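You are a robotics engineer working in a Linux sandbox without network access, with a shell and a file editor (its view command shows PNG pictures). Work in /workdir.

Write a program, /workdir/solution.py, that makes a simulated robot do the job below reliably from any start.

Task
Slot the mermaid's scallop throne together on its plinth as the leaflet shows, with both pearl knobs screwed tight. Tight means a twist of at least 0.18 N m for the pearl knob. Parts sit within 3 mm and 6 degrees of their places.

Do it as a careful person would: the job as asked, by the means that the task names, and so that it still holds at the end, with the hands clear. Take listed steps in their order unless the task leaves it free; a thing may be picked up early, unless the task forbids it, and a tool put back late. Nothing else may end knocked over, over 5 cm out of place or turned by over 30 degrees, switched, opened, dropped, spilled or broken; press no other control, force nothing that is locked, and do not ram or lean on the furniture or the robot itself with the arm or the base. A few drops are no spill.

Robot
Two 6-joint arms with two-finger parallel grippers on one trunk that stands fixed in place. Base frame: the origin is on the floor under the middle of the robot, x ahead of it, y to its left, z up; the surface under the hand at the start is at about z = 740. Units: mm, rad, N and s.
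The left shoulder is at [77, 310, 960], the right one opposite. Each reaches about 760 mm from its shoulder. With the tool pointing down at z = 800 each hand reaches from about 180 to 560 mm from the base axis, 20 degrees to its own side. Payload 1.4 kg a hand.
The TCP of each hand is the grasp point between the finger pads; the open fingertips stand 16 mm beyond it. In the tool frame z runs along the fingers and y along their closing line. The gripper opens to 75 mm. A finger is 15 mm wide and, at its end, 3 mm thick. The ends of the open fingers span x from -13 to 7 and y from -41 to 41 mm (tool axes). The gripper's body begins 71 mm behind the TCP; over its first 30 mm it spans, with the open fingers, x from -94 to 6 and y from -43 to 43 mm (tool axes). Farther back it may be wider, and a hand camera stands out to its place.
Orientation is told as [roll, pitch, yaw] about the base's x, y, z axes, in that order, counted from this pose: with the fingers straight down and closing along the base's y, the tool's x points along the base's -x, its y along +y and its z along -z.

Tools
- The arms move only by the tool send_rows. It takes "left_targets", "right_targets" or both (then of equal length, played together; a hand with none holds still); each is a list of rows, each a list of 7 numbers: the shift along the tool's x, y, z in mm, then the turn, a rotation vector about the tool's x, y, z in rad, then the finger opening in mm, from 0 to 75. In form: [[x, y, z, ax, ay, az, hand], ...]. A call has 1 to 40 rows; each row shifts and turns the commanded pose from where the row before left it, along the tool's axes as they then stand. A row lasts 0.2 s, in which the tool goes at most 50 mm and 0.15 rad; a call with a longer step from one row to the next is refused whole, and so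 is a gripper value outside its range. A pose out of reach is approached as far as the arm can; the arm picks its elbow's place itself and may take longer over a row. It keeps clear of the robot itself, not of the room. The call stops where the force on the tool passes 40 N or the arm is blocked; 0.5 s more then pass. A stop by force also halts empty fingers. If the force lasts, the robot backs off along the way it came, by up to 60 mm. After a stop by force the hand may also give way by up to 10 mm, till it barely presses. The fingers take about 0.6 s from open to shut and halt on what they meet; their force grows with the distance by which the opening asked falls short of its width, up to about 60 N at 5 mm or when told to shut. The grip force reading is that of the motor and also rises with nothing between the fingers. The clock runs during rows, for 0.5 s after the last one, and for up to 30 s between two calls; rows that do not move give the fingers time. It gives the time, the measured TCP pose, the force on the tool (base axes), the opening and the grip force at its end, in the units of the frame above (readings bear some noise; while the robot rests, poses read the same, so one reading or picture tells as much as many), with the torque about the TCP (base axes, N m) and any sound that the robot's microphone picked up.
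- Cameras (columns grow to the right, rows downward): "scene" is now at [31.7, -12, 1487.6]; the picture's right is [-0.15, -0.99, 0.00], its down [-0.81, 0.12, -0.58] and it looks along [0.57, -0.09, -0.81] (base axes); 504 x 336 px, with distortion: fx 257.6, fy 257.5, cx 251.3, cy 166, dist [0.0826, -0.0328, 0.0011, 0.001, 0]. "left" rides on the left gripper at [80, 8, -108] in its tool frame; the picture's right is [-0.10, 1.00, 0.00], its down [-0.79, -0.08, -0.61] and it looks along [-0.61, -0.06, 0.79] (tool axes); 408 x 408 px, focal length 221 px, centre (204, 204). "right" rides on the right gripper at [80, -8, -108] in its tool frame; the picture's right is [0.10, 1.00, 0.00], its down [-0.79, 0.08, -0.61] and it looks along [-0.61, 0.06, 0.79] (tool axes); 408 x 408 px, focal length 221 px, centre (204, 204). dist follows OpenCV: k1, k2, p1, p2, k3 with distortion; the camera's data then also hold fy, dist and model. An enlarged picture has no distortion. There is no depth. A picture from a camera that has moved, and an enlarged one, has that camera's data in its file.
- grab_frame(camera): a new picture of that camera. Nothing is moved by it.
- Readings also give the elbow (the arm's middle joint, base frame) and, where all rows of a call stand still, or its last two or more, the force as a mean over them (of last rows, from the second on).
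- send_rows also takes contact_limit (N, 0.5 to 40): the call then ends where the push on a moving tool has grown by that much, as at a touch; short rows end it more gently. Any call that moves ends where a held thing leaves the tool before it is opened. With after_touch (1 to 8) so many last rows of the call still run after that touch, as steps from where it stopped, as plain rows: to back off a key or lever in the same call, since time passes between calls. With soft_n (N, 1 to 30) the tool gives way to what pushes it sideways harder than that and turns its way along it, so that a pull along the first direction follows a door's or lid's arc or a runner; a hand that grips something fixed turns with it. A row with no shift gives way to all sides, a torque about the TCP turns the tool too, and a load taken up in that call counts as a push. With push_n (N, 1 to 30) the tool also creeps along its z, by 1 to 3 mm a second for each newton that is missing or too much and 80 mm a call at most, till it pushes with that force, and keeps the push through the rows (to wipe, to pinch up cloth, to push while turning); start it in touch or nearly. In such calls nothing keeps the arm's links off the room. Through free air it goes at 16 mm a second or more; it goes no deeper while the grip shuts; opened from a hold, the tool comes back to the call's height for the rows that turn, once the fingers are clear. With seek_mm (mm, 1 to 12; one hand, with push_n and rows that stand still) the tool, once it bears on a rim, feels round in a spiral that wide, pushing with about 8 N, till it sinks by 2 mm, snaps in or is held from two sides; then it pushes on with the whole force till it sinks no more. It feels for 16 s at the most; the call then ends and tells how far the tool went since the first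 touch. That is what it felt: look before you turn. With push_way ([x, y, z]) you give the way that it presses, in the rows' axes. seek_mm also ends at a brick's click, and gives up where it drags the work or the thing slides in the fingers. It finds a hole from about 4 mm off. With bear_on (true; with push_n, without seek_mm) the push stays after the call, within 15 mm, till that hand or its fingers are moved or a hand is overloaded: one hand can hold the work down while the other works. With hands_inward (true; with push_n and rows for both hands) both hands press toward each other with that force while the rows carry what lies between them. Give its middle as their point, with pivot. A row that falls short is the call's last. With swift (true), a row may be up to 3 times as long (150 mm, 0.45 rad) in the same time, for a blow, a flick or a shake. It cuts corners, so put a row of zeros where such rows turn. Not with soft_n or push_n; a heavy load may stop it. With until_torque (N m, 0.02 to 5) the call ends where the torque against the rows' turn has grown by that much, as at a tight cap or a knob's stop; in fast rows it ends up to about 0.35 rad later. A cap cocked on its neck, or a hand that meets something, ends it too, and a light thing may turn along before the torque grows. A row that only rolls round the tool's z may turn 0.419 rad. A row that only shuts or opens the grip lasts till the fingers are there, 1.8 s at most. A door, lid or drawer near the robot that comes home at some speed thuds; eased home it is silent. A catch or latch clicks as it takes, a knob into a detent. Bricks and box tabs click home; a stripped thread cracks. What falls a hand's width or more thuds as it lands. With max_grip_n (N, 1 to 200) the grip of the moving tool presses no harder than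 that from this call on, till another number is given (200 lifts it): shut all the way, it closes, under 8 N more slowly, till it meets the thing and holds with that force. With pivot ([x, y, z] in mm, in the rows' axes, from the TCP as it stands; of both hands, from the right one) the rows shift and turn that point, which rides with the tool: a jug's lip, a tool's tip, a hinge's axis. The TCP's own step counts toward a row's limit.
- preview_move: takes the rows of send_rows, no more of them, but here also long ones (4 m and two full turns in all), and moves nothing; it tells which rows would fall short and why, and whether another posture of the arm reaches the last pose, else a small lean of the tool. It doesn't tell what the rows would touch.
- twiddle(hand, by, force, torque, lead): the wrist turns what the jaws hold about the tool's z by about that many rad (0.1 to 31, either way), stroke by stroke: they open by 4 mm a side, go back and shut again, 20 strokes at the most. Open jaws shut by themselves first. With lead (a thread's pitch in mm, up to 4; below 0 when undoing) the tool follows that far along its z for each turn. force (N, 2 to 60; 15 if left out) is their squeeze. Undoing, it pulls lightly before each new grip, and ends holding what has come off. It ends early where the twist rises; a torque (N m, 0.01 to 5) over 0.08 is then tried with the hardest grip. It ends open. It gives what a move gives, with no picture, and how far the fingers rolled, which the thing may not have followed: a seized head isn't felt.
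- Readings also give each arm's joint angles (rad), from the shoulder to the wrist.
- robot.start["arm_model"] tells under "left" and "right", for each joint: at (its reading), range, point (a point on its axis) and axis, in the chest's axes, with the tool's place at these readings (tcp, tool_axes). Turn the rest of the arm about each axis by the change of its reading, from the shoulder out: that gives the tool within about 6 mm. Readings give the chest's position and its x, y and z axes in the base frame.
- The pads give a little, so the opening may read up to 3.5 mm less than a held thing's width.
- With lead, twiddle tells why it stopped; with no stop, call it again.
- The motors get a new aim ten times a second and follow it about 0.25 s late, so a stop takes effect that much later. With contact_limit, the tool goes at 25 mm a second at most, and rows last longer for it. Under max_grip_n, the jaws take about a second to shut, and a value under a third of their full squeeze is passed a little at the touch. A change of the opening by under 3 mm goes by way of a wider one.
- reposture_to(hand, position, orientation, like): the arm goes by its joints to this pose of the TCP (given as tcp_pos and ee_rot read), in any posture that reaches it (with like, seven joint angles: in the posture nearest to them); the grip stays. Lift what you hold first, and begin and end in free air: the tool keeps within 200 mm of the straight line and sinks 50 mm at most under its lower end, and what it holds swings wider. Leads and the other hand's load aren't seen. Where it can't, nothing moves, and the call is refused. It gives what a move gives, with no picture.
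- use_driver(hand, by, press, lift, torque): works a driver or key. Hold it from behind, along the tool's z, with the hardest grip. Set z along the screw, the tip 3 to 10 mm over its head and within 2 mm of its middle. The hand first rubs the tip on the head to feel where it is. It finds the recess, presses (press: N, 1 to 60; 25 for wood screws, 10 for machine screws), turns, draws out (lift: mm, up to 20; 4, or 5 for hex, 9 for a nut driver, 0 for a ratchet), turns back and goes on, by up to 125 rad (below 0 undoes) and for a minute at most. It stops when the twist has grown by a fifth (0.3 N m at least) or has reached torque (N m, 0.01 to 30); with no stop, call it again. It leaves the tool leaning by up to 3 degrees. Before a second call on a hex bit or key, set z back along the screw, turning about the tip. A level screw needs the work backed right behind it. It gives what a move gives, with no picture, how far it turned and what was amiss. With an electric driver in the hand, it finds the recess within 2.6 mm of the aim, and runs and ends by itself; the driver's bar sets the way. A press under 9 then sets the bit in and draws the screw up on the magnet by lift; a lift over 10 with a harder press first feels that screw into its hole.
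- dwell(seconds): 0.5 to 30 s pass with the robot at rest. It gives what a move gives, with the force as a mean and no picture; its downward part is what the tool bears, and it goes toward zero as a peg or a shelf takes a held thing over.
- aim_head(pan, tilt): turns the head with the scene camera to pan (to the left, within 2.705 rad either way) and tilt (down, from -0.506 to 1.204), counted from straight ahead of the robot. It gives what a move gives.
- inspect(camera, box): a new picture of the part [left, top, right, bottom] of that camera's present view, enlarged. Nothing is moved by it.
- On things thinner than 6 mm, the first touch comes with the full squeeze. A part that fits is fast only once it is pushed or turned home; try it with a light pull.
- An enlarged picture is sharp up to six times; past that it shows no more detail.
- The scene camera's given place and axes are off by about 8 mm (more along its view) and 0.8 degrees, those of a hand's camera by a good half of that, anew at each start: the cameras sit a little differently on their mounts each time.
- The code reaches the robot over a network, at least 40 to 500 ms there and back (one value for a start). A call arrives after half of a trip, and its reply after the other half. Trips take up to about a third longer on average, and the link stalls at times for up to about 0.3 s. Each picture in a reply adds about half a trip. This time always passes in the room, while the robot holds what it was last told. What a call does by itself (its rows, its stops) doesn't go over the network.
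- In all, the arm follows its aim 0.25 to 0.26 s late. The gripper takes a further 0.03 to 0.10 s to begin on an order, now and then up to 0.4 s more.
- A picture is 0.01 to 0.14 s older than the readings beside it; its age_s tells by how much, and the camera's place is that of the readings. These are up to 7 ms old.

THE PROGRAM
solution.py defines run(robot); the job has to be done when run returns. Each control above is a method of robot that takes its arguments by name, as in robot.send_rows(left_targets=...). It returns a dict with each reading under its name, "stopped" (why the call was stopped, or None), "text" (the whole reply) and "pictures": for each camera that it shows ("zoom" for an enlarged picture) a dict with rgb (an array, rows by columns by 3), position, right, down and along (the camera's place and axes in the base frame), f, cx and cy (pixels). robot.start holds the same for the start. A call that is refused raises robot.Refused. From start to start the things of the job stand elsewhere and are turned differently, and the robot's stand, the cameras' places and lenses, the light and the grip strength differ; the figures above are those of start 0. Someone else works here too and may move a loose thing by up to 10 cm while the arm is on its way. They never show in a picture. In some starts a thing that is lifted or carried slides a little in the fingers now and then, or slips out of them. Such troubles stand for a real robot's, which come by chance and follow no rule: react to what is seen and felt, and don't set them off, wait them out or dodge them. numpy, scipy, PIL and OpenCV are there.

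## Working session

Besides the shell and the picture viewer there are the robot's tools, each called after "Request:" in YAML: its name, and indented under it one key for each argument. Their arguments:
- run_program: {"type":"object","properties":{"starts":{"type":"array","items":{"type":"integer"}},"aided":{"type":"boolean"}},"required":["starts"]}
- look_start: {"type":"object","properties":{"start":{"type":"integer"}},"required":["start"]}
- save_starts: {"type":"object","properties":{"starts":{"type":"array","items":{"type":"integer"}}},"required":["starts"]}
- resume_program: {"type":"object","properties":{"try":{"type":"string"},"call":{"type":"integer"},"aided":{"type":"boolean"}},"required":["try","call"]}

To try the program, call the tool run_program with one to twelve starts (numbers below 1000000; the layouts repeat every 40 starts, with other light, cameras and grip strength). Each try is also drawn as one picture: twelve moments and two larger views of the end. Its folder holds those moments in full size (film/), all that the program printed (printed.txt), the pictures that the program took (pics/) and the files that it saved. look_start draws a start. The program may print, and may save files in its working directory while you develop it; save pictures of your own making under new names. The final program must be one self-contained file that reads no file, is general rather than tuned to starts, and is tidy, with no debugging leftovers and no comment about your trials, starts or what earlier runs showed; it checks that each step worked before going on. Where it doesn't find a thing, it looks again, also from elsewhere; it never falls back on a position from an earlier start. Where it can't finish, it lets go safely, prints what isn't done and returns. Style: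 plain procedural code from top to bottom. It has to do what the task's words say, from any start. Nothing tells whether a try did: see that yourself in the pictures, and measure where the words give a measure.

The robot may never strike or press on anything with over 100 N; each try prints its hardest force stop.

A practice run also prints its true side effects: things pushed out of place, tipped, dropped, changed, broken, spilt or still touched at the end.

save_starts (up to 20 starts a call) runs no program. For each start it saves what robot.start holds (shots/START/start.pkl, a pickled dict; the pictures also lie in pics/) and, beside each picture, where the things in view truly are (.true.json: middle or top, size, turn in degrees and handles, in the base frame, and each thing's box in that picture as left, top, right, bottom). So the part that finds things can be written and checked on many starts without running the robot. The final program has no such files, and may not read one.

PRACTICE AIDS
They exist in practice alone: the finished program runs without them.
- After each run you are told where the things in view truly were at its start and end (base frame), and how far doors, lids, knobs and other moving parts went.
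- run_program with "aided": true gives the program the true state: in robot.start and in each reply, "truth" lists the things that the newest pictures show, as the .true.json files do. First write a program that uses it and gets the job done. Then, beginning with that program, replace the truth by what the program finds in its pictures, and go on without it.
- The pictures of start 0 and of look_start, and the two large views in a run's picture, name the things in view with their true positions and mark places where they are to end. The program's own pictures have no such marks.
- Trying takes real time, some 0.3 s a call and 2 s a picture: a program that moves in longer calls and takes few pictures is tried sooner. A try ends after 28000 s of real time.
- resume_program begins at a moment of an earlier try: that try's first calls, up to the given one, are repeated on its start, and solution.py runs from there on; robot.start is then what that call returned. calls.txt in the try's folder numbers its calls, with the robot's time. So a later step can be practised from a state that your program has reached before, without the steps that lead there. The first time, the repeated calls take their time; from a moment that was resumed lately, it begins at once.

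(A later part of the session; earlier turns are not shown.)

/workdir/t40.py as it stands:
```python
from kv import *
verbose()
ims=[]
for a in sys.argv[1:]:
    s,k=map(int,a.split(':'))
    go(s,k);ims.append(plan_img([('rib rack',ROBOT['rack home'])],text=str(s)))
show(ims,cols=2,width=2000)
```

Request:
run_program:
  starts: [20,21,22,23]

```text
start 20: the program ran to its end; ended at 1489 s after 952 calls; force stops 0; side effects: none; picture: runs/041_start20/film.png
truly, at the start (base frame, mm): throne plinth middle [474.0, -159.0, 789.0], turned -99.0 degrees; teal side panel middle [488.0, -505.0, 783.0], turned -99.0 degrees; blue cross rail middle [405.0, -492.0, 763.0], turned -99.0 degrees; teal side panel middle [529.0, -511.0, 783.0], turned -99.0 degrees; blue cross rail middle [446.0, -499.0, 763.0], turned -99.0 degrees; throne seat middle [398.0, -319.0, 751.0], turned -4.0 degrees; pink shell rib middle [545.0, 219.0, 808.0], turned -99.0 degrees; yellow shell rib middle [568.0, 96.0, 803.0], turned -99.0 degrees; yellow shell rib middle [443.0, 116.0, 803.0], turned -99.0 degrees; orange shell rib middle [500.0, 205.0, 792.0], turned -99.0 degrees; orange shell rib middle [583.0, 191.0, 792.0], turned -99.0 degrees; purple shell rib middle [526.0, 102.0, 780.0], turned -99.0 degrees; purple shell rib middle [459.0, 214.0, 780.0], turned -99.0 degrees; red velvet cushion middle [557.0, -18.0, 749.0], turned -7.0 degrees; pearl knob middle [360.0, -8.0, 752.0], turned 58.0 degrees; pearl knob middle [304.0, -209.0, 752.0], turned -96.0 degrees
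truly, at the end (base frame, mm): throne plinth middle [338.0, -138.0, 789.0], turned -88.0 degrees; teal side panel middle [337.0, -93.0, 785.0], turned -178.0 degrees; teal side panel middle [340.0, -183.0, 785.0], turned -178.0 degrees; throne seat middle [339.0, -139.0, 831.0], turned -88.0 degrees; pink shell rib middle [379.0, -137.0, 889.0], turned 93.0 degrees; yellow shell rib middle [381.0, -177.0, 884.0], turned -88.0 degrees; yellow shell rib middle [380.0, -98.0, 884.0], turned 92.0 degrees; orange shell rib middle [378.0, -73.0, 873.0], turned 92.0 degrees; orange shell rib middle [381.0, -201.0, 873.0], turned -88.0 degrees; purple shell rib middle [376.0, -56.0, 860.0], turned 92.0 degrees; purple shell rib middle [382.0, -219.0, 860.0], turned -88.0 degrees; red velvet cushion middle [331.0, -139.0, 836.0], turned 92.0 degrees; pearl knob middle [301.0, -71.0, 839.0], turned 11.0 degrees; pearl knob middle [306.0, -207.0, 839.0], turned -67.0 degrees; tail fabric middle [434.0, 358.0, 748.0], turned -13.0 degrees
DONE [1488s #952]

start 21: the program ran to its end; ended at 1674 s after 875 calls; force stops 0; side effects: none; picture: runs/041_start21/film.png
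truly, at the start (base frame, mm): throne plinth middle [469.0, -101.0, 789.0], turned -99.0 degrees; teal side panel middle [448.0, -417.0, 783.0], turned -104.0 degrees; blue cross rail middle [366.0, -396.0, 763.0], turned -104.0 degrees; teal side panel middle [489.0, -427.0, 783.0], turned -104.0 degrees; blue cross rail middle [407.0, -406.0, 763.0], turned -104.0 degrees; throne seat middle [435.0, -265.0, 751.0], turned -9.0 degrees; pink shell rib middle [545.0, 290.0, 808.0], turned -99.0 degrees; yellow shell rib middle [568.0, 167.0, 803.0], turned -99.0 degrees; yellow shell rib middle [443.0, 187.0, 803.0], turned -99.0 degrees; orange shell rib middle [500.0, 275.0, 792.0], turned -99.0 degrees; orange shell rib middle [583.0, 262.0, 792.0], turned -99.0 degrees; purple shell rib middle [526.0, 173.0, 780.0], turned -99.0 degrees; purple shell rib middle [459.0, 285.0, 780.0], turned -99.0 degrees; red velvet cushion middle [557.0, 53.0, 749.0], turned -7.0 degrees; pearl knob middle [281.0, -173.0, 752.0], turned -146.0 degrees; pearl knob middle [363.0, 109.0, 752.0], turned 0.0 degrees
truly, at the end (base frame, mm): throne plinth middle [377.0, -7.0, 789.0], turned -75.0 degrees; teal side panel middle [365.0, 36.0, 785.0], turned 15.0 degrees; teal side panel middle [389.0, -51.0, 785.0], turned -165.0 degrees; throne seat middle [378.0, -8.0, 831.0], turned -75.0 degrees; pink shell rib middle [417.0, 3.0, 889.0], turned 105.0 degrees; yellow shell rib middle [427.0, -36.0, 884.0], turned -75.0 degrees; yellow shell rib middle [406.0, 41.0, 884.0], turned 105.0 degrees; orange shell rib middle [400.0, 64.0, 873.0], turned 105.0 degrees; orange shell rib middle [434.0, -59.0, 873.0], turned -75.0 degrees; purple shell rib middle [395.0, 81.0, 860.0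], turned 105.0 degrees; purple shell rib middle [438.0, -76.0, 860.0], turned -75.0 degrees; red velvet cushion middle [369.0, -10.0, 836.0], turned 105.0 degrees; pearl knob middle [326.0, 49.0, 839.0], turned -62.0 degrees; pearl knob middle [361.0, -82.0, 839.0], turned 72.0 degrees; tail fabric middle [434.0, 429.0, 748.0], turned -13.0 degrees; panel rack middle [427.0, -411.0, 748.0], turned -104.0 degrees
Trouble: the seat is not quite in its place
DONE [1672s #875]

start 22: the program ran to its end; ended at 1537 s after 874 calls; force stops 0; side effects: none; picture: runs/041_start22/film.png
truly, at the start (base frame, mm): throne plinth middle [500.0, -122.0, 789.0], turned -99.0 degrees; teal side panel middle [461.0, -450.0, 783.0], turned -113.0 degrees; blue cross rail middle [384.0, -418.0, 763.0], turned -113.0 degrees; teal side panel middle [500.0, -466.0, 783.0], turned -113.0 degrees; blue cross rail middle [423.0, -434.0, 763.0], turned -113.0 degrees; throne seat middle [456.0, -295.0, 751.0], turned -18.0 degrees; pink shell rib middle [580.0, 255.0, 808.0], turned -99.0 degrees; yellow shell rib middle [603.0, 131.0, 803.0], turned -99.0 degrees; yellow shell rib middle [479.0, 151.0, 803.0], turned -99.0 degrees; orange shell rib middle [535.0, 240.0, 792.0], turned -99.0 degrees; orange shell rib middle [618.0, 227.0, 792.0], turned -99.0 degrees; purple shell rib middle [562.0, 138.0, 780.0], turned -99.0 degrees; purple shell rib middle [494.0, 250.0, 780.0], turned -99.0 degrees; red velvet cushion middle [592.0, 18.0, 749.0], turned -7.0 degrees; pearl knob middle [422.0, 287.0, 752.0], turned -152.0 degrees; pearl knob middle [390.0, 60.0, 752.0], turned 89.0 degrees
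truly, at the end (base frame, mm): throne plinth middle [396.0, -23.0, 789.0], turned -73.0 degrees; teal side panel middle [383.0, 20.0, 785.0], turned 16.0 degrees; teal side panel middle [409.0, -66.0, 785.0], turned 16.0 degrees; throne seat middle [397.0, -23.0, 831.0], turned -73.0 degrees; pink shell rib middle [435.0, -12.0, 889.0], turned -73.0 degrees; yellow shell rib middle [446.0, -50.0, 884.0], turned -73.0 degrees; yellow shell rib middle [424.0, 26.0, 884.0], turned 107.0 degrees; orange shell rib middle [417.0, 50.0, 873.0], turned 107.0 degrees; orange shell rib middle [454.0, -73.0, 873.0], turned -73.0 degrees; purple shell rib middle [412.0, 66.0, 860.0], turned 107.0 degrees; purple shell rib middle [459.0, -90.0, 860.0], turned -73.0 degrees; red velvet cushion middle [389.0, -24.0, 836.0], turned 107.0 degrees; pearl knob middle [343.0, 32.0, 839.0], turned 74.0 degrees; pearl knob middle [382.0, -98.0, 839.0], turned 6.0 degrees; panel rack middle [442.0, -442.0, 748.0], turned -113.0 degrees; tail fabric middle [469.0, 394.0, 748.0], turned -13.0 degrees
DONE [1536s #874]

start 23: the program ran to its end; ended at 1545 s after 880 calls; force stops 0; side effects: none; picture: runs/041_start23/film.png
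truly, at the start (base frame, mm): throne plinth middle [468.0, -90.0, 789.0], turned -110.0 degrees; teal side panel middle [486.0, -421.0, 783.0], turned -83.0 degrees; blue cross rail middle [403.0, -431.0, 763.0], turned -83.0 degrees; teal side panel middle [528.0, -416.0, 783.0], turned -83.0 degrees; blue cross rail middle [445.0, -426.0, 763.0], turned -83.0 degrees; throne seat middle [440.0, -252.0, 751.0], turned -13.0 degrees; pink shell rib middle [565.0, 277.0, 808.0], turned -113.0 degrees; yellow shell rib middle [557.0, 152.0, 803.0], turned -113.0 degrees; yellow shell rib middle [441.0, 202.0, 803.0], turned -113.0 degrees; orange shell rib middle [517.0, 274.0, 792.0], turned -113.0 degrees; orange shell rib middle [595.0, 241.0, 792.0], turned -113.0 degrees; purple shell rib middle [518.0, 168.0, 780.0], turned -113.0 degrees; purple shell rib middle [480.0, 293.0, 780.0], turned -113.0 degrees; red velvet cushion middle [557.0, 53.0, 749.0], turned -7.0 degrees; pearl knob middle [332.0, -169.0, 752.0], turned -37.0 degrees; pearl knob middle [364.0, 34.0, 752.0], turned -32.0 degrees
truly, at the end (base frame, mm): throne plinth middle [392.0, -55.0, 789.0], turned -82.0 degrees; teal side panel middle [385.0, -11.0, 785.0], turned 8.0 degrees; teal side panel middle [399.0, -100.0, 785.0], turned 9.0 degrees; throne seat middle [393.0, -56.0, 831.0], turned -82.0 degrees; pink shell rib middle [430.0, -51.0, 889.0], turned 98.0 degrees; yellow shell rib middle [438.0, -90.0, 884.0], turned -82.0 degrees; yellow shell rib middle [426.0, -11.0, 884.0], turned 98.0 degrees; orange shell rib middle [423.0, 13.0, 873.0], turned 98.0 degrees; orange shell rib middle [441.0, -114.0, 873.0], turned -82.0 degrees; purple shell rib middle [421.0, 30.0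, 860.0], turned 98.0 degrees; purple shell rib middle [444.0, -131.0, 860.0], turned -82.0 degrees; red velvet cushion middle [383.0, -56.0, 836.0], turned 98.0 degrees; pearl knob middle [367.0, -127.0, 839.0], turned -136.0 degrees; pearl knob middle [348.0, 7.0, 839.0], turned -148.0 degrees; tail fabric middle [434.0, 429.0, 748.0], turned -13.0 degrees; panel rack middle [465.0, -424.0, 748.0], turned -83.0 degrees
DONE [1544s #880]
```

```bash
cd /workdir; grep -h "==" k1.txt k2.txt | awk '{print $3}' | sort | uniq -c; grep -h "FAILED\|RACK" k1.txt k2.txt | cut -c1-160 | head -30; awk '/STEP 6 /,/STEP 8 /' runs/041_start21/log.txt | cut -c1-160 | head -90; grep -n "Trouble" runs/041_start21/log.txt
```

```text
     12 FAILED
    108 OK
== 14 FAILED at 23 fit ('cushion',) plinth [ 406. -109.] -82 drags 5 sim 1033 real 42
== 26 FAILED at 4 fit ('rail 1',) plinth [290.   7.] -60 drags 2 sim 184 real 19
== 30 FAILED at 2 fit ('panel 1',) plinth [ 430. -170.] -91 drags 3 sim 174 real 8
== 102 FAILED at 23 fit ('cushion',) plinth [ 412. -219.] -88 drags 11 sim 1140 real 34
== 23 FAILED at 7 fit ('knob 1',) plinth [367. -63.] -80 drags 3 sim 372 real 25
== 33 FAILED at 23 fit ('cushion',) plinth [348.  50.] -106 drags 1 sim 880 real 31
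== 35 FAILED at 22 fit ('pink 1',) plinth [ 406. -127.] -87 drags 15 sim 990 real 24
== 63 FAILED at 7 fit ('knob 1',) plinth [375. -32.] -73 drags 2 sim 345 real 18
== 83 FAILED at 7 fit ('knob 1',) plinth [ 375. -115.] -84 drags 2 sim 339 real 21
== 97 FAILED at 2 fit ('panel 1',) plinth [ 468. -167.] -102 drags 2 sim 111 real 5
== 103 FAILED at 23 fit ('cushion',) plinth [364.  -7.] -69 drags 5 sim 1052 real 39
== 117 FAILED at 2 fit ('panel 1',) plinth [ 472. -155.] -103 drags 5 sim 196 real 9
STEP 6 fit seat
TAKE [480s #229] seat right tilt 10 reach [47.1]
    travel [488s #230] right [ 0.2  1.5 -4.8  0.5 -0.2 -0.9]
    spot seat share [94]  [ 445.4 -267. ] -8.7
    sight right True 0.16 share [94] sd [0.1 0.1 0.2 0.1 0.1 0. ] err [11.  -0.2 -1.7] [ 2.  -2.1  1.2] 
   at grip [493s #235] [ 0.4 -0.4 -0.5 -0.   0.   0.1]
   taken [496s #237] width 21.5 lag [ 0.5 -0.5  5.6] z 21.3
    travel [501s #238] right [-1.6 -1.6  2.   0.6 -1.  -0.4]
    spot plinth share [87]  [385.  -10.3] -71.7
    sight right False inf share [0] sd [1.5 1.5 1.5 0.5 0.5 0.5] err [ 6.6 -0.   3.3] [ 2.  -0.9  1.6] o27
    in_hand seat [89.] [-0.  -0.2 -0.6  0.4  0.1 -0.1] o28
   gauged [501s #240] [ 3.6 -5.8 50.8] [ 7.3 -1.4  0.6]
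     bring 241 F [0. 0. 0.] want [ 0.  -3.3 39.9] miss [ 0.3  0.3 -1. ] ang [ 8.1  0.1 -0.1] lag [0.4 2.  3.2]
     bring 242 F [0. 0. 0.] want [ 0.  -3.3 30.9] miss [-0.4  1.1  1.6] ang [ 8.3  0.2 -0.1] lag [-0.4  1.4  1.5]
    spot plinth share [86]  [385.  -10.3] -71.7
    sight right False inf share [0] sd [1.5 1.5 1.5 0.5 0.5 0.5] err [ 6.3 -1.2  1.8] [ 1.6 -1.2  1.5] o29
    in_hand seat [90.] [ 0. -0. -0. -0.  0. -0.] o30
   gauged [505s #244] [-1.4 -2.4 32.5] [ 8.6 -0.1  0. ]
     bring 245 F [0. 0. 0.] want [ 0.  -3.3 26.9] miss [-0.9 -1.8 -1. ] ang [ 7.6 -0.3  0.1] lag [1.5 0.9 2.7]
     bring 246 F [0. 0. 0.] want [ 0.  -3.3 25.4] miss [-1.1 -0.2  0.5] ang [ 7.9  0.  -0.1] lag [ 1.9 -0.   2.2]
     bring 247 F [ 0.  0. -2.] want [ -0. -38.  17.] miss [ 1.4 -1.3 -1. ] ang [ 7.7 -0.3 -0.1] lag [ 2.3 -1.5 -3. ]
     bring 248 F [-0.8  2.5 -2. ] want [ -0. -35.  16.] miss [-0.4  2.4 -3.3] ang [ 8.5  0.2 -0.2] lag [17.3  6.   7.5]
     bring 249 F [ 0.8  2.  -2. ] want [ -0. -35.  14.] miss [ 2.3  2.3 -4.5] ang [ 6.7 -0.4 -0.1] lag [15.4 -0.7  3.3]
     bring 250 F [ 0.   0.5 -2. ] want [ -0. -35.   9.] miss [ 1.9  1.5 -2.8] ang [ 0.6 -0.2 -0.1] lag [ 5.   0.2 -1.2]
     wiggled [ 1.2  0.3  0.5 -0.   0.4 -0.2]
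    spot plinth share [88]  [385.1 -10.3] -71.7
    sight right True 0.23 share [79] sd [0.2 0.2 0.2 0.1 0.1 0.1] err [ 5.8 -0.5  1.9] [ 1.6 -2.1  1.5] 
    in_hand seat [76. 52.] [-0.2  0.2 -0.9  0.7  1.9 -0. ] o31
   gauged [521s #253] [ 0.7 -0.1  1.9] [-0.   2.1 -0.1]
     bring 254 F [0. 0. 0.] want [ 0.7 -0.1  1.9] miss [0.  0.3 1.7] ang [-0.   2.5 -0.1] lag [1.6 0.1 0.5]
    spot plinth share [87]  [385.  -10.4] -71.7
    sight right True 0.45 share [74] sd [0.4 0.4 0.4 0.2 0.2 0.1] err [5.7 0.6 2. ] [ 1.7 -1.6  1.3] 
    remeasure seat True share [69 87]  [ 0.   0.3  3.2 -0.9  2.7 -0.1] o32
PLACED [528s #258] seat [0.  0.3 3.2] [-0.9  2.7 -0.1] 
Trouble: the seat is not quite in its place
LOOK [528s #258]
== state trouble258 [528s #258] real 617
    travel [540s #263] right [-3.5  2.9 -0.5  0.3  0.  -0.3]
TAKE [540s #266] seat left tilt 20 reach [79.8]
    travel [547s #267] left [ 0.9 -2.8 -3.   0.2 -0.2 -0.1]
    spot plinth share [89]  [385.1 -10.6] -71.7
    sight left True 0.12 share [86] sd [0.1 0.1 0.1 0.1 0.1 0. ] err [10.7  5.9 -4.5] [1.6 1.8 1.1] 
    remeasure seat True share [93 92]  [ 0.1  0.1 -0.1  0.2 -0.1  0. ] o33
   at grip [554s #273] [-0.8  0.3 -0.1 -0.3 -0.3  0.2]
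     bring 275 F [0. 0. 0.] want [0. 0. 0.] miss [0.1 0.5 2.5] ang [-0.   0.5 -0. ] lag [-0.9  0.7 -5.5]
     wiggled [-1.7 -2.3 29.4 -0.9  0.9  0.3]
   taken [561s #276] width 21.8 lag [ 1.9 -0.2  4.3] z 112.6
    travel [562s #277] left [ 4.2 -2.1  3.8  0.8  1.   0.2]
    spot plinth share [89]  [385.1 -10.3] -71.7
    sight left True 0.54 share [67] sd [0.5 0.5 0.4 0.2 0.3 0.1] err [11.6  5.7 -4.3] [2.  1.6 1. ] 
    in_hand seat [87. 51.] [ 0.6  0.2 -0.3  0.4 -0.1 -0.4] o34
   gauged [562s #279] [-3.6 -4.7 50.1] [ 7.1  1.4 -0.2]
     bring 280 F [0. 0. 0.] want [ 0.  -3.3 39.9] miss [-1.2 -1.  -0.6] ang [7.9 0.1 0.1] lag [ 3.3 -2.9  6.2]
     bring 281 F [0. 0. 0.] want [ 0.  -3.3 30.9] miss [1.7 0.6 6.1] ang [ 8.3 -0.6  0.2] lag [ 2.6 -1.8 -0.2]
    spot plinth share [87]  [385.1 -10.3] -71.8
    sight left True 0.54 share [64] sd [0.5 0.5 0.5 0.3 0.3 0.2] err [11.5  5.5 -7.3] [2.  1.9 0.8] 
    in_hand seat [85. 78.] [ 0.1 -0.  -0.1 -0.1  0.1  0. ] o35
   gauged [567s #283] [ 1.8 -3.  34.3] [ 8.1 -0.4  0.1]
     bring 284 F [0. 0. 0.] want [ 0.  -3.3 26.9] miss [ 0.3  0.2 -1.3] ang [ 8.  -0.1  0.1] lag [ 2.3 -1.7  1.2]
     bring 285 F [0. 0. 0.] want [ 0.  -3.3 25.4] miss [0.5 0.1 0.3] ang [ 7.9 -0.2  0.1] lag [ 2.1 -1.5  0.8]
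     bring 286 F [ 0.  0. -2.] want [  0. -38.  17.] miss [-1.5 -0.2 -1.1] ang [ 8.3  0.3 -0.1] lag [ 0.2  1.6 -5.4]
     bring 287 F [-0.8  2.5 -2. ] want [  0. -35.  16.] miss [-2.9  2.7 -0.5] ang [ 9.   0.6 -0.4] lag [11.6  9.  -3.9]
     bring 288 F [ 0.8  2.  -2. ] want [ -0. -35.  14.] miss [-1.6  3.3 -6.3] ang [7.2 0.7 0.3] lag [13.6 -2.   5.6]
     bring 289 F [ 0.   0.5 -2. ] want [ -0. -35.   9.] miss [-0.8  1.9 -3.8] ang [1.3 0.3 0. ] lag [ 3.   2.  -2.9]
     wiggled [ 0.4 -0.1 -1.5 -0.  -0.1 -0.1]
    spot plinth share [88]  [385.2 -10.4] -71.7
    sight left True 0.2 share [82] sd [0.1 0.2 0.1 0.1 0.1 0.1] err [11.5  5.6 -4.4] [1.3 1.8 1.1] 
    in_hand seat [86. 91.] [-0.4 -0.1  0.2  0.3  1.9  0.2] o36
   gauged [582s #292] [0.9 0.7 1. ] [-0.3  1.3 -0.2]
     bring 293 F [0. 0. 0.] want [0.9 0.7 1. ] miss [ 0.8 -0.3  1.3] ang [-0.3  0.9 -0.3] lag [ 2.2 -0.8 -0.5]
    spot plinth share [88]  [385.1 -10.4] -71.6
    sight left True 0.56 share [82] sd [0.3 0.5 0.3 0.2 0.2 0.1] err [11.2  5.4 -5.8] [1.5 1.8 1. ] 
    remeasure seat True share [92 95]  [ 0.6  0.6 -0.  -0.1 -0.1 -0.3] o37
PLACED [589s #297] seat [ 0.6  0.6 -0. ] [-0.1 -0.1 -0.3] 
== state 07 [589s #297] real 695
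STEP 7 fit knob 1
TAKE [589s #297] knob 1 right tilt 0 reach [89.5]
    travel [597s #298] left [-0.7  0.4  0.3 -0.2 -0.1  0.2]
    travel [601s #299] right [ 1.2  0.1 -1.   0.3 -0.  -0.2]
    sight right True 0.27 share [83] sd [0.2 0.3 0.2 0.1 0.1 0.1] err [ 8.6 -1.3  1.4] [ 2.1 -1.1  1.2] 
    remeasure knob 1 True share [66] sd  [-2.3 -2.1  0.  -0.   0.  -0. ] o38
   at grip [606s #304] [-0.4  0.4  1.1  0.1 -0.4 -0.1]
   taken [610s #306] width 25.9 lag [2.  1.6 2.5] z 29.2
    travel [616s #307] right [ 2.6  0.1 -0.9  0.1  0.4 -0. ]
    spot plinth share [91]  [385.1 -10.4] -71.6
    sight right True 0.25 share [82] sd [0.2 0.2 0.2 0.1 0.1 0.1] err [ 7.2  1.7 -1.9] [ 1.5 -0.2  1.5] 
    in_hand knob 1 [65. 84.] [-0.1  0.   0.   0.  -0.  -0. ] o39
   gauged [616s #309] [-5.8  0.  42.8] [-0.  -9.7 -0.1]
     bring 310 F [0. 0. 0.] want [-4.   0.  28.5] miss [ 1.1  0.1 -0. ] ang [-0.1 -9.9  0.1] lag [ 1.1  1.2 -0.5]
     bring 311 F [0. 0. 0.] want [-4.   0.  19.5] miss [-0.2  0.3 -0. ] ang [ -0.1 -10.    0.1] lag [ 1.5  1.2 -0.5]
268:Trouble: the seat is not quite in its place
```

View /workdir/runs/041_start20/film.png

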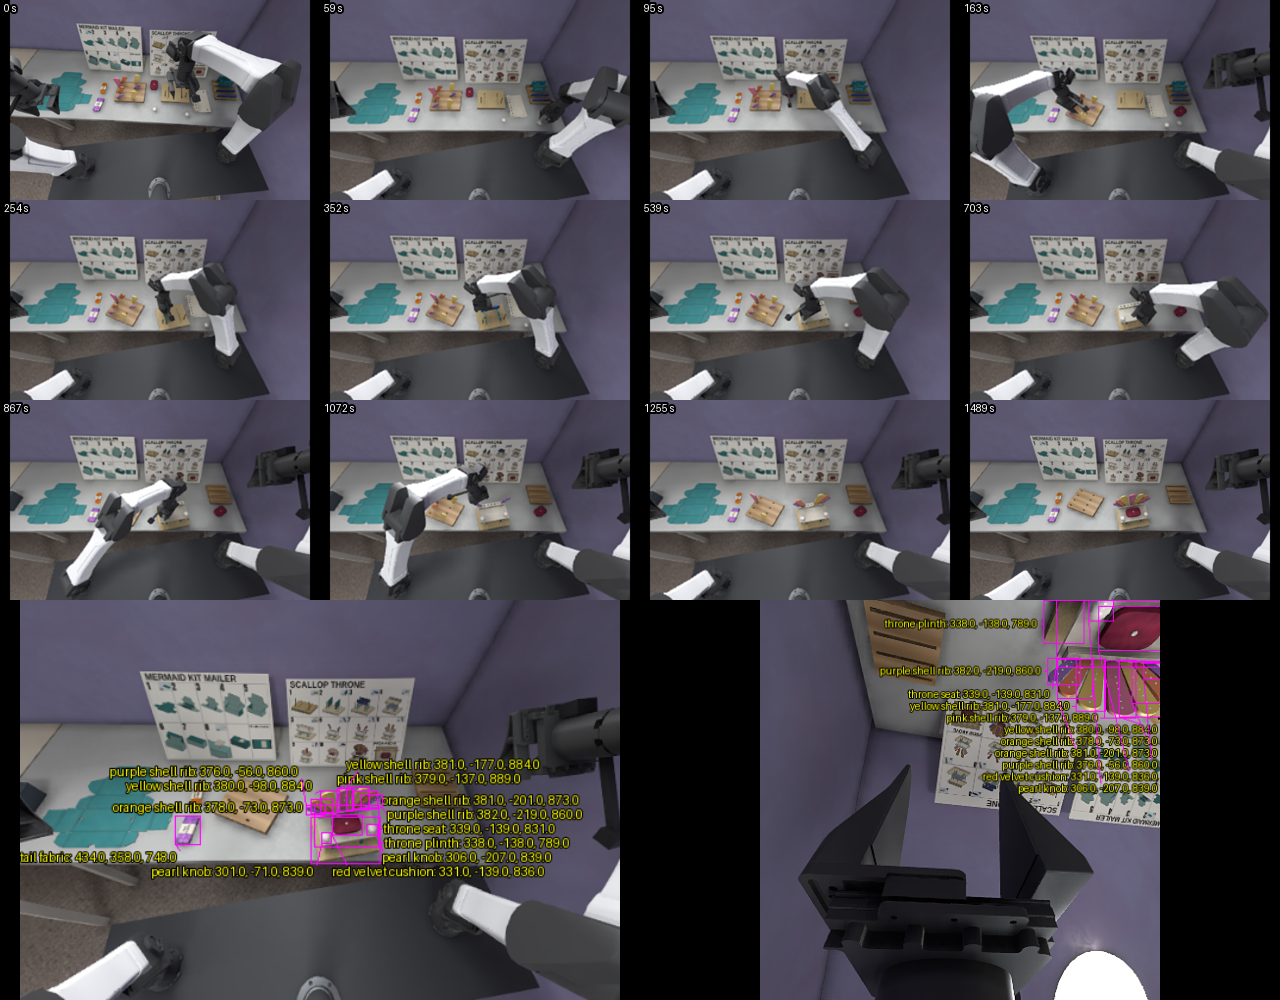

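```bash
cd /workdir; awk '/STEP 11 /,/STEP 14 /' runs/041_start22/log.txt | cut -c1-160 | grep -v "spot\|sight" | head -110; grep -n STIFF src/d_arm.py
```

```text
STEP 11 tighten knob 2
    travel [850s #434] right [-2.5 -3.8 -0.4 -0.1 -0.3  0.4]
    remeasure knob 2 True share [78 66]  [ 0.4 -0.1  0.  -0.2  0.1 -0. ] o43
   at grip [854s #439] [ 1.1  0.5 -0.6  0.2  0.  -0.2]
   come_to right 110
      roll 441 -0.2 -110 wound -0.5 at [-1.  -2.9  3.2] 41.8
      roll 444 -110 -107.5 wound -0.0 at [ 0.2  0.4 -0.2] 25.7
      roll 445 -107.5 -99.5 wound 0.5 at [ 0.5  0.4 -0.2] 25.7
      roll 446 -99.5 -91.5 wound 0.6 at [0.9 0.1 0.1] 25.7
      roll 447 -91.5 -83.5 wound 0.2 at [ 0.5  0.5 -0.3] 25.7
      roll 448 -83.5 -75.5 wound 0.3 at [ 1.  -0.3 -0.1] 25.7
      roll 449 -75.5 -67.5 wound 0.4 at [ 2.   0.6 -0.2] 25.7
      roll 450 -67.5 -59.5 wound 0.6 at [ 2.2  0.3 -0.2] 25.7
      roll 451 -59.5 -51.5 wound 0.0 at [ 2.3 -0.3 -0.1] 25.7
      roll 452 -51.5 -43.5 wound 0.7 at [2.1 0.9 0.1] 25.7
      roll 453 -43.5 -35.5 wound 0.2 at [ 2.1 -0.2 -0.1] 25.7
      roll 454 -35.5 -27.5 wound 0.0 at [ 1.5 -0.4 -0.5] 25.7
      roll 455 -27.5 -19.5 wound 0.3 at [ 2.2 -0.3 -0.3] 25.7
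      roll 456 -19.5 -11.5 wound 0.4 at [ 2.2 -0.8 -0.3] 25.7
      roll 457 -11.5 -3.5 wound 0.5 at [ 1.5 -0.2 -0.7] 25.7
      roll 458 -3.5 4.5 wound 0.4 at [ 1.3 -0.5 -0.7] 25.7
      roll 459 4.5 12.5 wound 0.5 at [ 1.  -0.6 -1. ] 25.7
      roll 460 12.5 20.5 wound 0.5 at [ 0.8 -0.3 -1.2] 25.7
      roll 461 20.5 28.5 wound 0.8 at [ 1.   0.5 -1.1] 25.7
      roll 462 28.5 36.5 wound 0.1 at [ 1.  -1.  -1.1] 25.7
      roll 463 36.5 44.5 wound 0.7 at [ 0.6 -0.1 -1.4] 25.7
      roll 464 44.5 52.5 wound 0.4 at [ 0.6  0.3 -1.4] 25.7
      roll 465 52.5 60.5 wound 0.4 at [ 1.   0.2 -1.4] 25.7
      roll 466 60.5 68.5 wound 0.4 at [ 1.1  0.2 -1.1] 25.7
      roll 467 68.5 76.5 wound 0.2 at [ 1.3 -0.2 -1.2] 25.7
      roll 468 76.5 84.5 wound 0.5 at [ 1.5  0.5 -1. ] 25.7
      roll 469 84.5 92.5 wound 0.8 at [ 1.8  1.3 -0.4] 25.7
      roll 470 92.5 100.5 wound 0.9 at [ 1.6  0.5 -0.1] 25.7
      roll 471 100.5 108.5 wound 1.5 at [1.8 1.2 0.3] 25.7
      roll 475 106.0 -110 wound -0.3 at [ 0.9 -1.6  3.3] 41.5
      roll 478 -110 -107.5 wound 1.2 at [ 0.7 -0.5  1.3] 25.7
      roll 479 -107.5 -99.5 wound 1.7 at [ 1.  -0.7  1.4] 25.7
      roll 480 -99.5 -95.4 wound 1.7 at [ 1.2 -0.5  1.3] 25.7
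      roll 481 -95.4 -91.3 wound 2.1 at [ 1.3 -0.6  1.5] 25.7
      roll 482 -91.3 -89.2 wound 2.2 at [ 0.9 -0.3  1.5] 25.7
      roll 483 -89.2 -87.3 wound 2.7 at [ 1.3 -0.6  1.5] 25.5
      roll 484 -87.3 -86.6 wound 2.5 at [ 1.4 -0.4  1.4] 25.5
      roll 485 -86.6 -85.5 wound 2.9 at [ 1.5 -0.5  1.3] 25.5
      roll 486 -85.5 -84.8 wound 2.7 at [1.4 0.  1.1] 25.5
== state 12 [922s #489] real 1172
STEP 12 tighten knob 1
    travel [928s #490] right [-1.8 -1.5  3.9  0.2  0.6  0.1]
    travel [933s #491] left [ 1.2 -1.4 -3.   0.1 -0.3  0. ]
    remeasure knob 1 True share [63 81]  [ 0.2  0.  -0.  -0.2 -0.6 -0. ] o44
   at grip [937s #496] [-0.2 -0.5 -1.3 -0.  -0.1 -0.1]
   come_to left 115
      roll 498 0.1 -115 wound 0.1 at [1.2 0.4 2.7] 42.2
      roll 501 -115 -112.5 wound 1.0 at [ 0.4 -0.8  1. ] 25.9
      roll 502 -112.5 -104.5 wound 1.5 at [ 0.5 -0.1  0.8] 25.9
      roll 503 -104.5 -98.9 wound 0.7 at [ 0.6 -0.4  1.1] 25.9
      roll 504 -98.9 -90.9 wound 0.6 at [1.  0.2 1.2] 25.9
      roll 505 -90.9 -82.9 wound 0.8 at [ 0.8 -0.9  1.2] 25.9
      roll 506 -82.9 -74.9 wound 1.5 at [ 0.7 -0.9  1.2] 25.9
      roll 507 -74.9 -69.5 wound 0.5 at [ 1.3 -0.7  1.3] 25.9
      roll 508 -69.5 -61.5 wound 0.7 at [ 0.3 -0.5  1. ] 25.9
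      roll 509 -61.5 -53.5 wound 1.0 at [ 0.7 -0.5  1.6] 25.9
      roll 510 -53.5 -45.5 wound 1.0 at [ 0.8 -0.4  1.6] 25.9
      roll 511 -45.5 -37.5 wound 1.0 at [0.8 0.5 1.6] 25.9
      roll 512 -37.5 -29.5 wound 0.9 at [ 2.  -0.4  1.9] 25.9
      roll 513 -29.5 -21.5 wound 1.3 at [ 0.5 -0.3  2. ] 25.9
      roll 514 -21.5 -14.2 wound 1.1 at [ 0.6 -0.2  1.8] 25.9
      roll 515 -14.2 -6.2 wound 1.1 at [ 1.2 -0.1  2.1] 25.8
      roll 516 -6.2 1.8 wound 1.2 at [ 1.7 -0.1  2.3] 25.8
      roll 517 1.8 9.7 wound 1.2 at [ 0.3 -0.   1.4] 25.8
      roll 518 9.7 17.7 wound 1.4 at [ 1.3 -0.2  2. ] 25.8
      roll 519 17.7 24.0 wound 1.3 at [ 1.1 -0.3  1.8] 25.8
      roll 520 24.0 31.1 wound 1.3 at [ 1.  -0.3  1.7] 25.8
      roll 521 31.1 38.4 wound 1.5 at [ 0.8 -0.1  1.4] 25.8
      roll 522 38.4 43.9 wound 1.9 at [ 0.8 -0.4  1.4] 25.8
      roll 523 43.9 46.6 wound 1.4 at [0.8 0.1 0.8] 25.8
      roll 524 46.6 53.2 wound 1.3 at [0.9 0.1 1. ] 25.8
      roll 525 53.2 60.1 wound 1.7 at [ 0.9 -0.   0.9] 25.8
      roll 526 60.1 63.8 wound 1.9 at [ 0.6 -0.1  0.8] 25.8
      roll 527 63.8 66.4 wound 1.8 at [ 0.8 -0.   0.7] 25.8
      roll 528 66.4 69.7 wound 1.1 at [ 0.6 -0.2  0.6] 25.8
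      roll 529 69.7 77.7 wound 1.4 at [ 0.6 -0.   0.5] 25.8
      roll 530 77.7 83.8 wound 1.7 at [ 0.8 -0.   1.2] 25.8
      roll 531 83.8 87.4 wound 1.8 at [0.8 0.3 0.9] 25.8
      roll 532 87.4 90.6 wound 1.9 at [0.8 0.2 1.3] 25.8
      roll 533 90.6 93.4 wound 1.7 at [0.7 0.2 1.1] 25.8
      roll 534 93.4 97.1 wound 1.6 at [0.8 1.3 1.2] 25.8
      roll 535 97.1 101.7 wound 1.3 at [ 0.8 -0.   1. ] 25.8
      roll 536 101.7 109.1 wound 1.9 at [1.1 0.5 1.3] 25.8
      roll 537 109.1 111.8 wound 1.9 at [0.6 0.2 0.9] 25.8
      roll 538 111.8 114.5 wound 1.7 at [0.7 0.3 0.9] 25.8
      roll 542 112.3 -115 wound -0.1 at [0.8 0.  0.5] 41.5
      roll 544 -115 -112.5 wound 1.8 at [0.3 1.1 0.6] 25.5
      roll 545 -112.5 -109.1 wound 2.0 at [0.3 0.1 1. ] 25.5
      roll 546 -109.1 -106.5 wound 2.1 at [0.4 0.2 0.9] 25.5
      roll 547 -106.5 -104.4 wound 2.1 at [ 0.2 -0.1  0.8] 25.5
      roll 548 -104.4 -102.3 wound 1.9 at [0.4 0.1 0.9] 25.5
      roll 549 -102.3 -99.6 wound 1.5 at [0.4 0.1 0.9] 25.5
      roll 550 -99.6 -94.0 wound 1.5 at [0.7 0.6 1.3] 25.5
      roll 551 -94.0 -88.7 wound 1.9 at [0.5 0.5 1.1] 25.5
      roll 552 -88.7 -86.1 wound 1.6 at [0.5 0.4 1.2] 25.5
      roll 553 -86.1 -81.4 wound 2.0 at [0.9 1.  1.3] 25.5
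      roll 554 -81.4 -79.1 wound 1.8 at [-0.1 -0.1  0.9] 25.5
      roll 555 -79.1 -75.9 wound 2.0 at [ 0.9 -0.   1.2] 25.5
      roll 556 -75.9 -73.4 wound 2.0 at [ 0.5 -0.1  1.1] 25.5
      roll 557 -73.4 -70.9 wound 2.6 at [0.5 0.4 1.1] 25.5
      roll 558 -70.9 -70.1 wound 3.0 at [0.6 0.5 1.1] 25.5
      roll 559 -70.1 -69.4 wound 3.6 at [-0.4  0.6  0.8] 25.5
== state 13 [1022s #562] real 1340
STEP 13 tighten knob 2
    travel [1027s #563] left [ 0.  -0.1  0.5 -0.   0.  -0.1]
7:STIFFNESS = np.array([80, 80, 80, 10, 10, 10])
```

```bash
cd /workdir && for d in runs/04[01]_*; do echo $d; for k in 11 12 13; do awk "/STEP $k /,/== state/" $d/log.txt | grep "roll" | awk '{printf "%s ", $6}' | rev | cut -c1-70 | rev; echo; done; done; grep -h ">>" runs/04[01]_*/log.txt | sed 's/>> [0-9]*//' | cut -c1-130 | sed 's/[0-9]\+/N/g' | sort | uniq -c | sort -rn | head
```

```text
runs/040_start51



runs/040_start52



runs/040_start53



runs/040_start54



runs/041_start20



runs/041_start21



runs/041_start22



runs/041_start23


bash: rev: command not found
bash: rev: command not found
bash: rev: command not found
bash: rev: command not found
bash: rev: command not found
bash: rev: command not found
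bash: rev: command not found
bash: rev: command not found
bash: rev: command not found
bash: rev: command not found
bash: rev: command not found
bash: rev: command not found
bash: rev: command not found
bash: rev: command not found
bash: rev: command not found
bash: rev: command not found
bash: rev: command not found
bash: rev: command not found
bash: rev: command not found
bash: rev: command not found
bash: rev: command not found
bash: rev: command not found
bash: rev: command not found
bash: rev: command not found
bash: rev: command not found
bash: rev: command not found
bash: rev: command not found
bash: rev: command not found
bash: rev: command not found
bash: rev: command not found
bash: rev: command not found
bash: rev: command not found
bash: rev: command not found
bash: rev: command not found
bash: rev: command not found
bash: rev: command not found
bash: rev: command not found
bash: rev: command not found
bash: rev: command not found
bash: rev: command not found
bash: rev: command not found
bash: rev: command not found
bash: rev: command not found
bash: rev: command not found
bash: rev: command not found
bash: rev: command not found
bash: rev: command not found
bash: rev: command not found
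```

```bash
cd /workdir && python3 t40.py 30:0 97:0 117:0 35:22 102:23 103:23 | cut -c1-200 | head -70
```

```text
PLAN [ 434. -168.] -90.0 [460.72  73.62] -99.2923406748918
SET right knob 1 [ 380. -460.] 0
SET right knob 2 [ 380. -360.] -60
DRAG rib rack [595.72 118.62] -99 to [455.12  68.02] -99 got [448.49  69.25] -101
DRAG rib rack [448.49  69.25] -101 to [467.35  72.39] -98 got [461.04  71.49] -97
DRAG plinth [ 548.84 -195.36] -89 to [ 434. -168.] -90 got [ 430.19 -170.34] -91
SET right cushion [ 460. -460.] -6
== 30 FAILED at 2 fit ('panel 1',) plinth [ 430. -170.] -91 drags 3 sim 174 real 8
     [2] Trouble: no hand can fit the panel 1 
PLAN [ 470. -168.] -100.0 [479.89  79.06] -99.36943595045152
SET right knob 1 [ 420. -460.] -30
SET right knob 2 [ 460. -440.] -60
DRAG rib rack [599.89 124.06] -99 to [474.29  73.46] -99 got [477.59  78.12] -96
DRAG plinth [ 559.96 -183.31] -99 to [ 470. -168.] -100 got [ 467.98 -166.6 ] -102
== 97 FAILED at 2 fit ('panel 1',) plinth [ 468. -167.] -102 drags 2 sim 111 real 5
     [2] Trouble: no hand can fit the panel 1 
PLAN [ 470. -156.] -100.0 [477.36  69.79] -99.36943595045152
SET right knob 1 [ 420. -460.] 0
PLAN [ 470. -156.] -100.0 [477.36  69.79] -99.36943595045152
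SET right knob 2 [ 460. -440.] 41
DRAG rib rack [597.36 114.79] -99 to [471.76  64.19] -99 got [469.43  61.77] -94
DRAG rib rack [469.43  61.77] -94 to [479.69  72.22] -105 got [487.32  71.19] -107
DRAG rib rack [487.32  71.19] -107 to [469.73  70.82] -98 got [465.03  72.67] -95
DRAG rib rack [465.03  72.67] -95 to [482.07  67.94] -102 got [482.47  73.9 ] -103
DRAG plinth [ 557.44 -192.58] -99 to [ 470. -156.] -100 got [ 471.95 -155.24] -103
== 117 FAILED at 2 fit ('panel 1',) plinth [ 472. -155.] -103 drags 5 sim 196 real 9
     [0] Trouble: (pushed knob 2 to [ 429. -113.]) 
     [2] Trouble: no hand can fit the panel 1 
== 35 FAILED at 22 fit ('pink 1',) plinth [ 406. -127.] -87 drags 15 sim 990 real 2
     [22] Trouble: no hand can draw the rib rack 
== 102 FAILED at 23 fit ('cushion',) plinth [ 412. -219.] -88 drags 11 sim 1140 real 2
     [23] Trouble: no hand can fit the cushion 
== 103 FAILED at 23 fit ('cushion',) plinth [364.  -7.] -69 drags 5 sim 1052 real 2
     [23] Trouble: no hand can fit the cushion 
```

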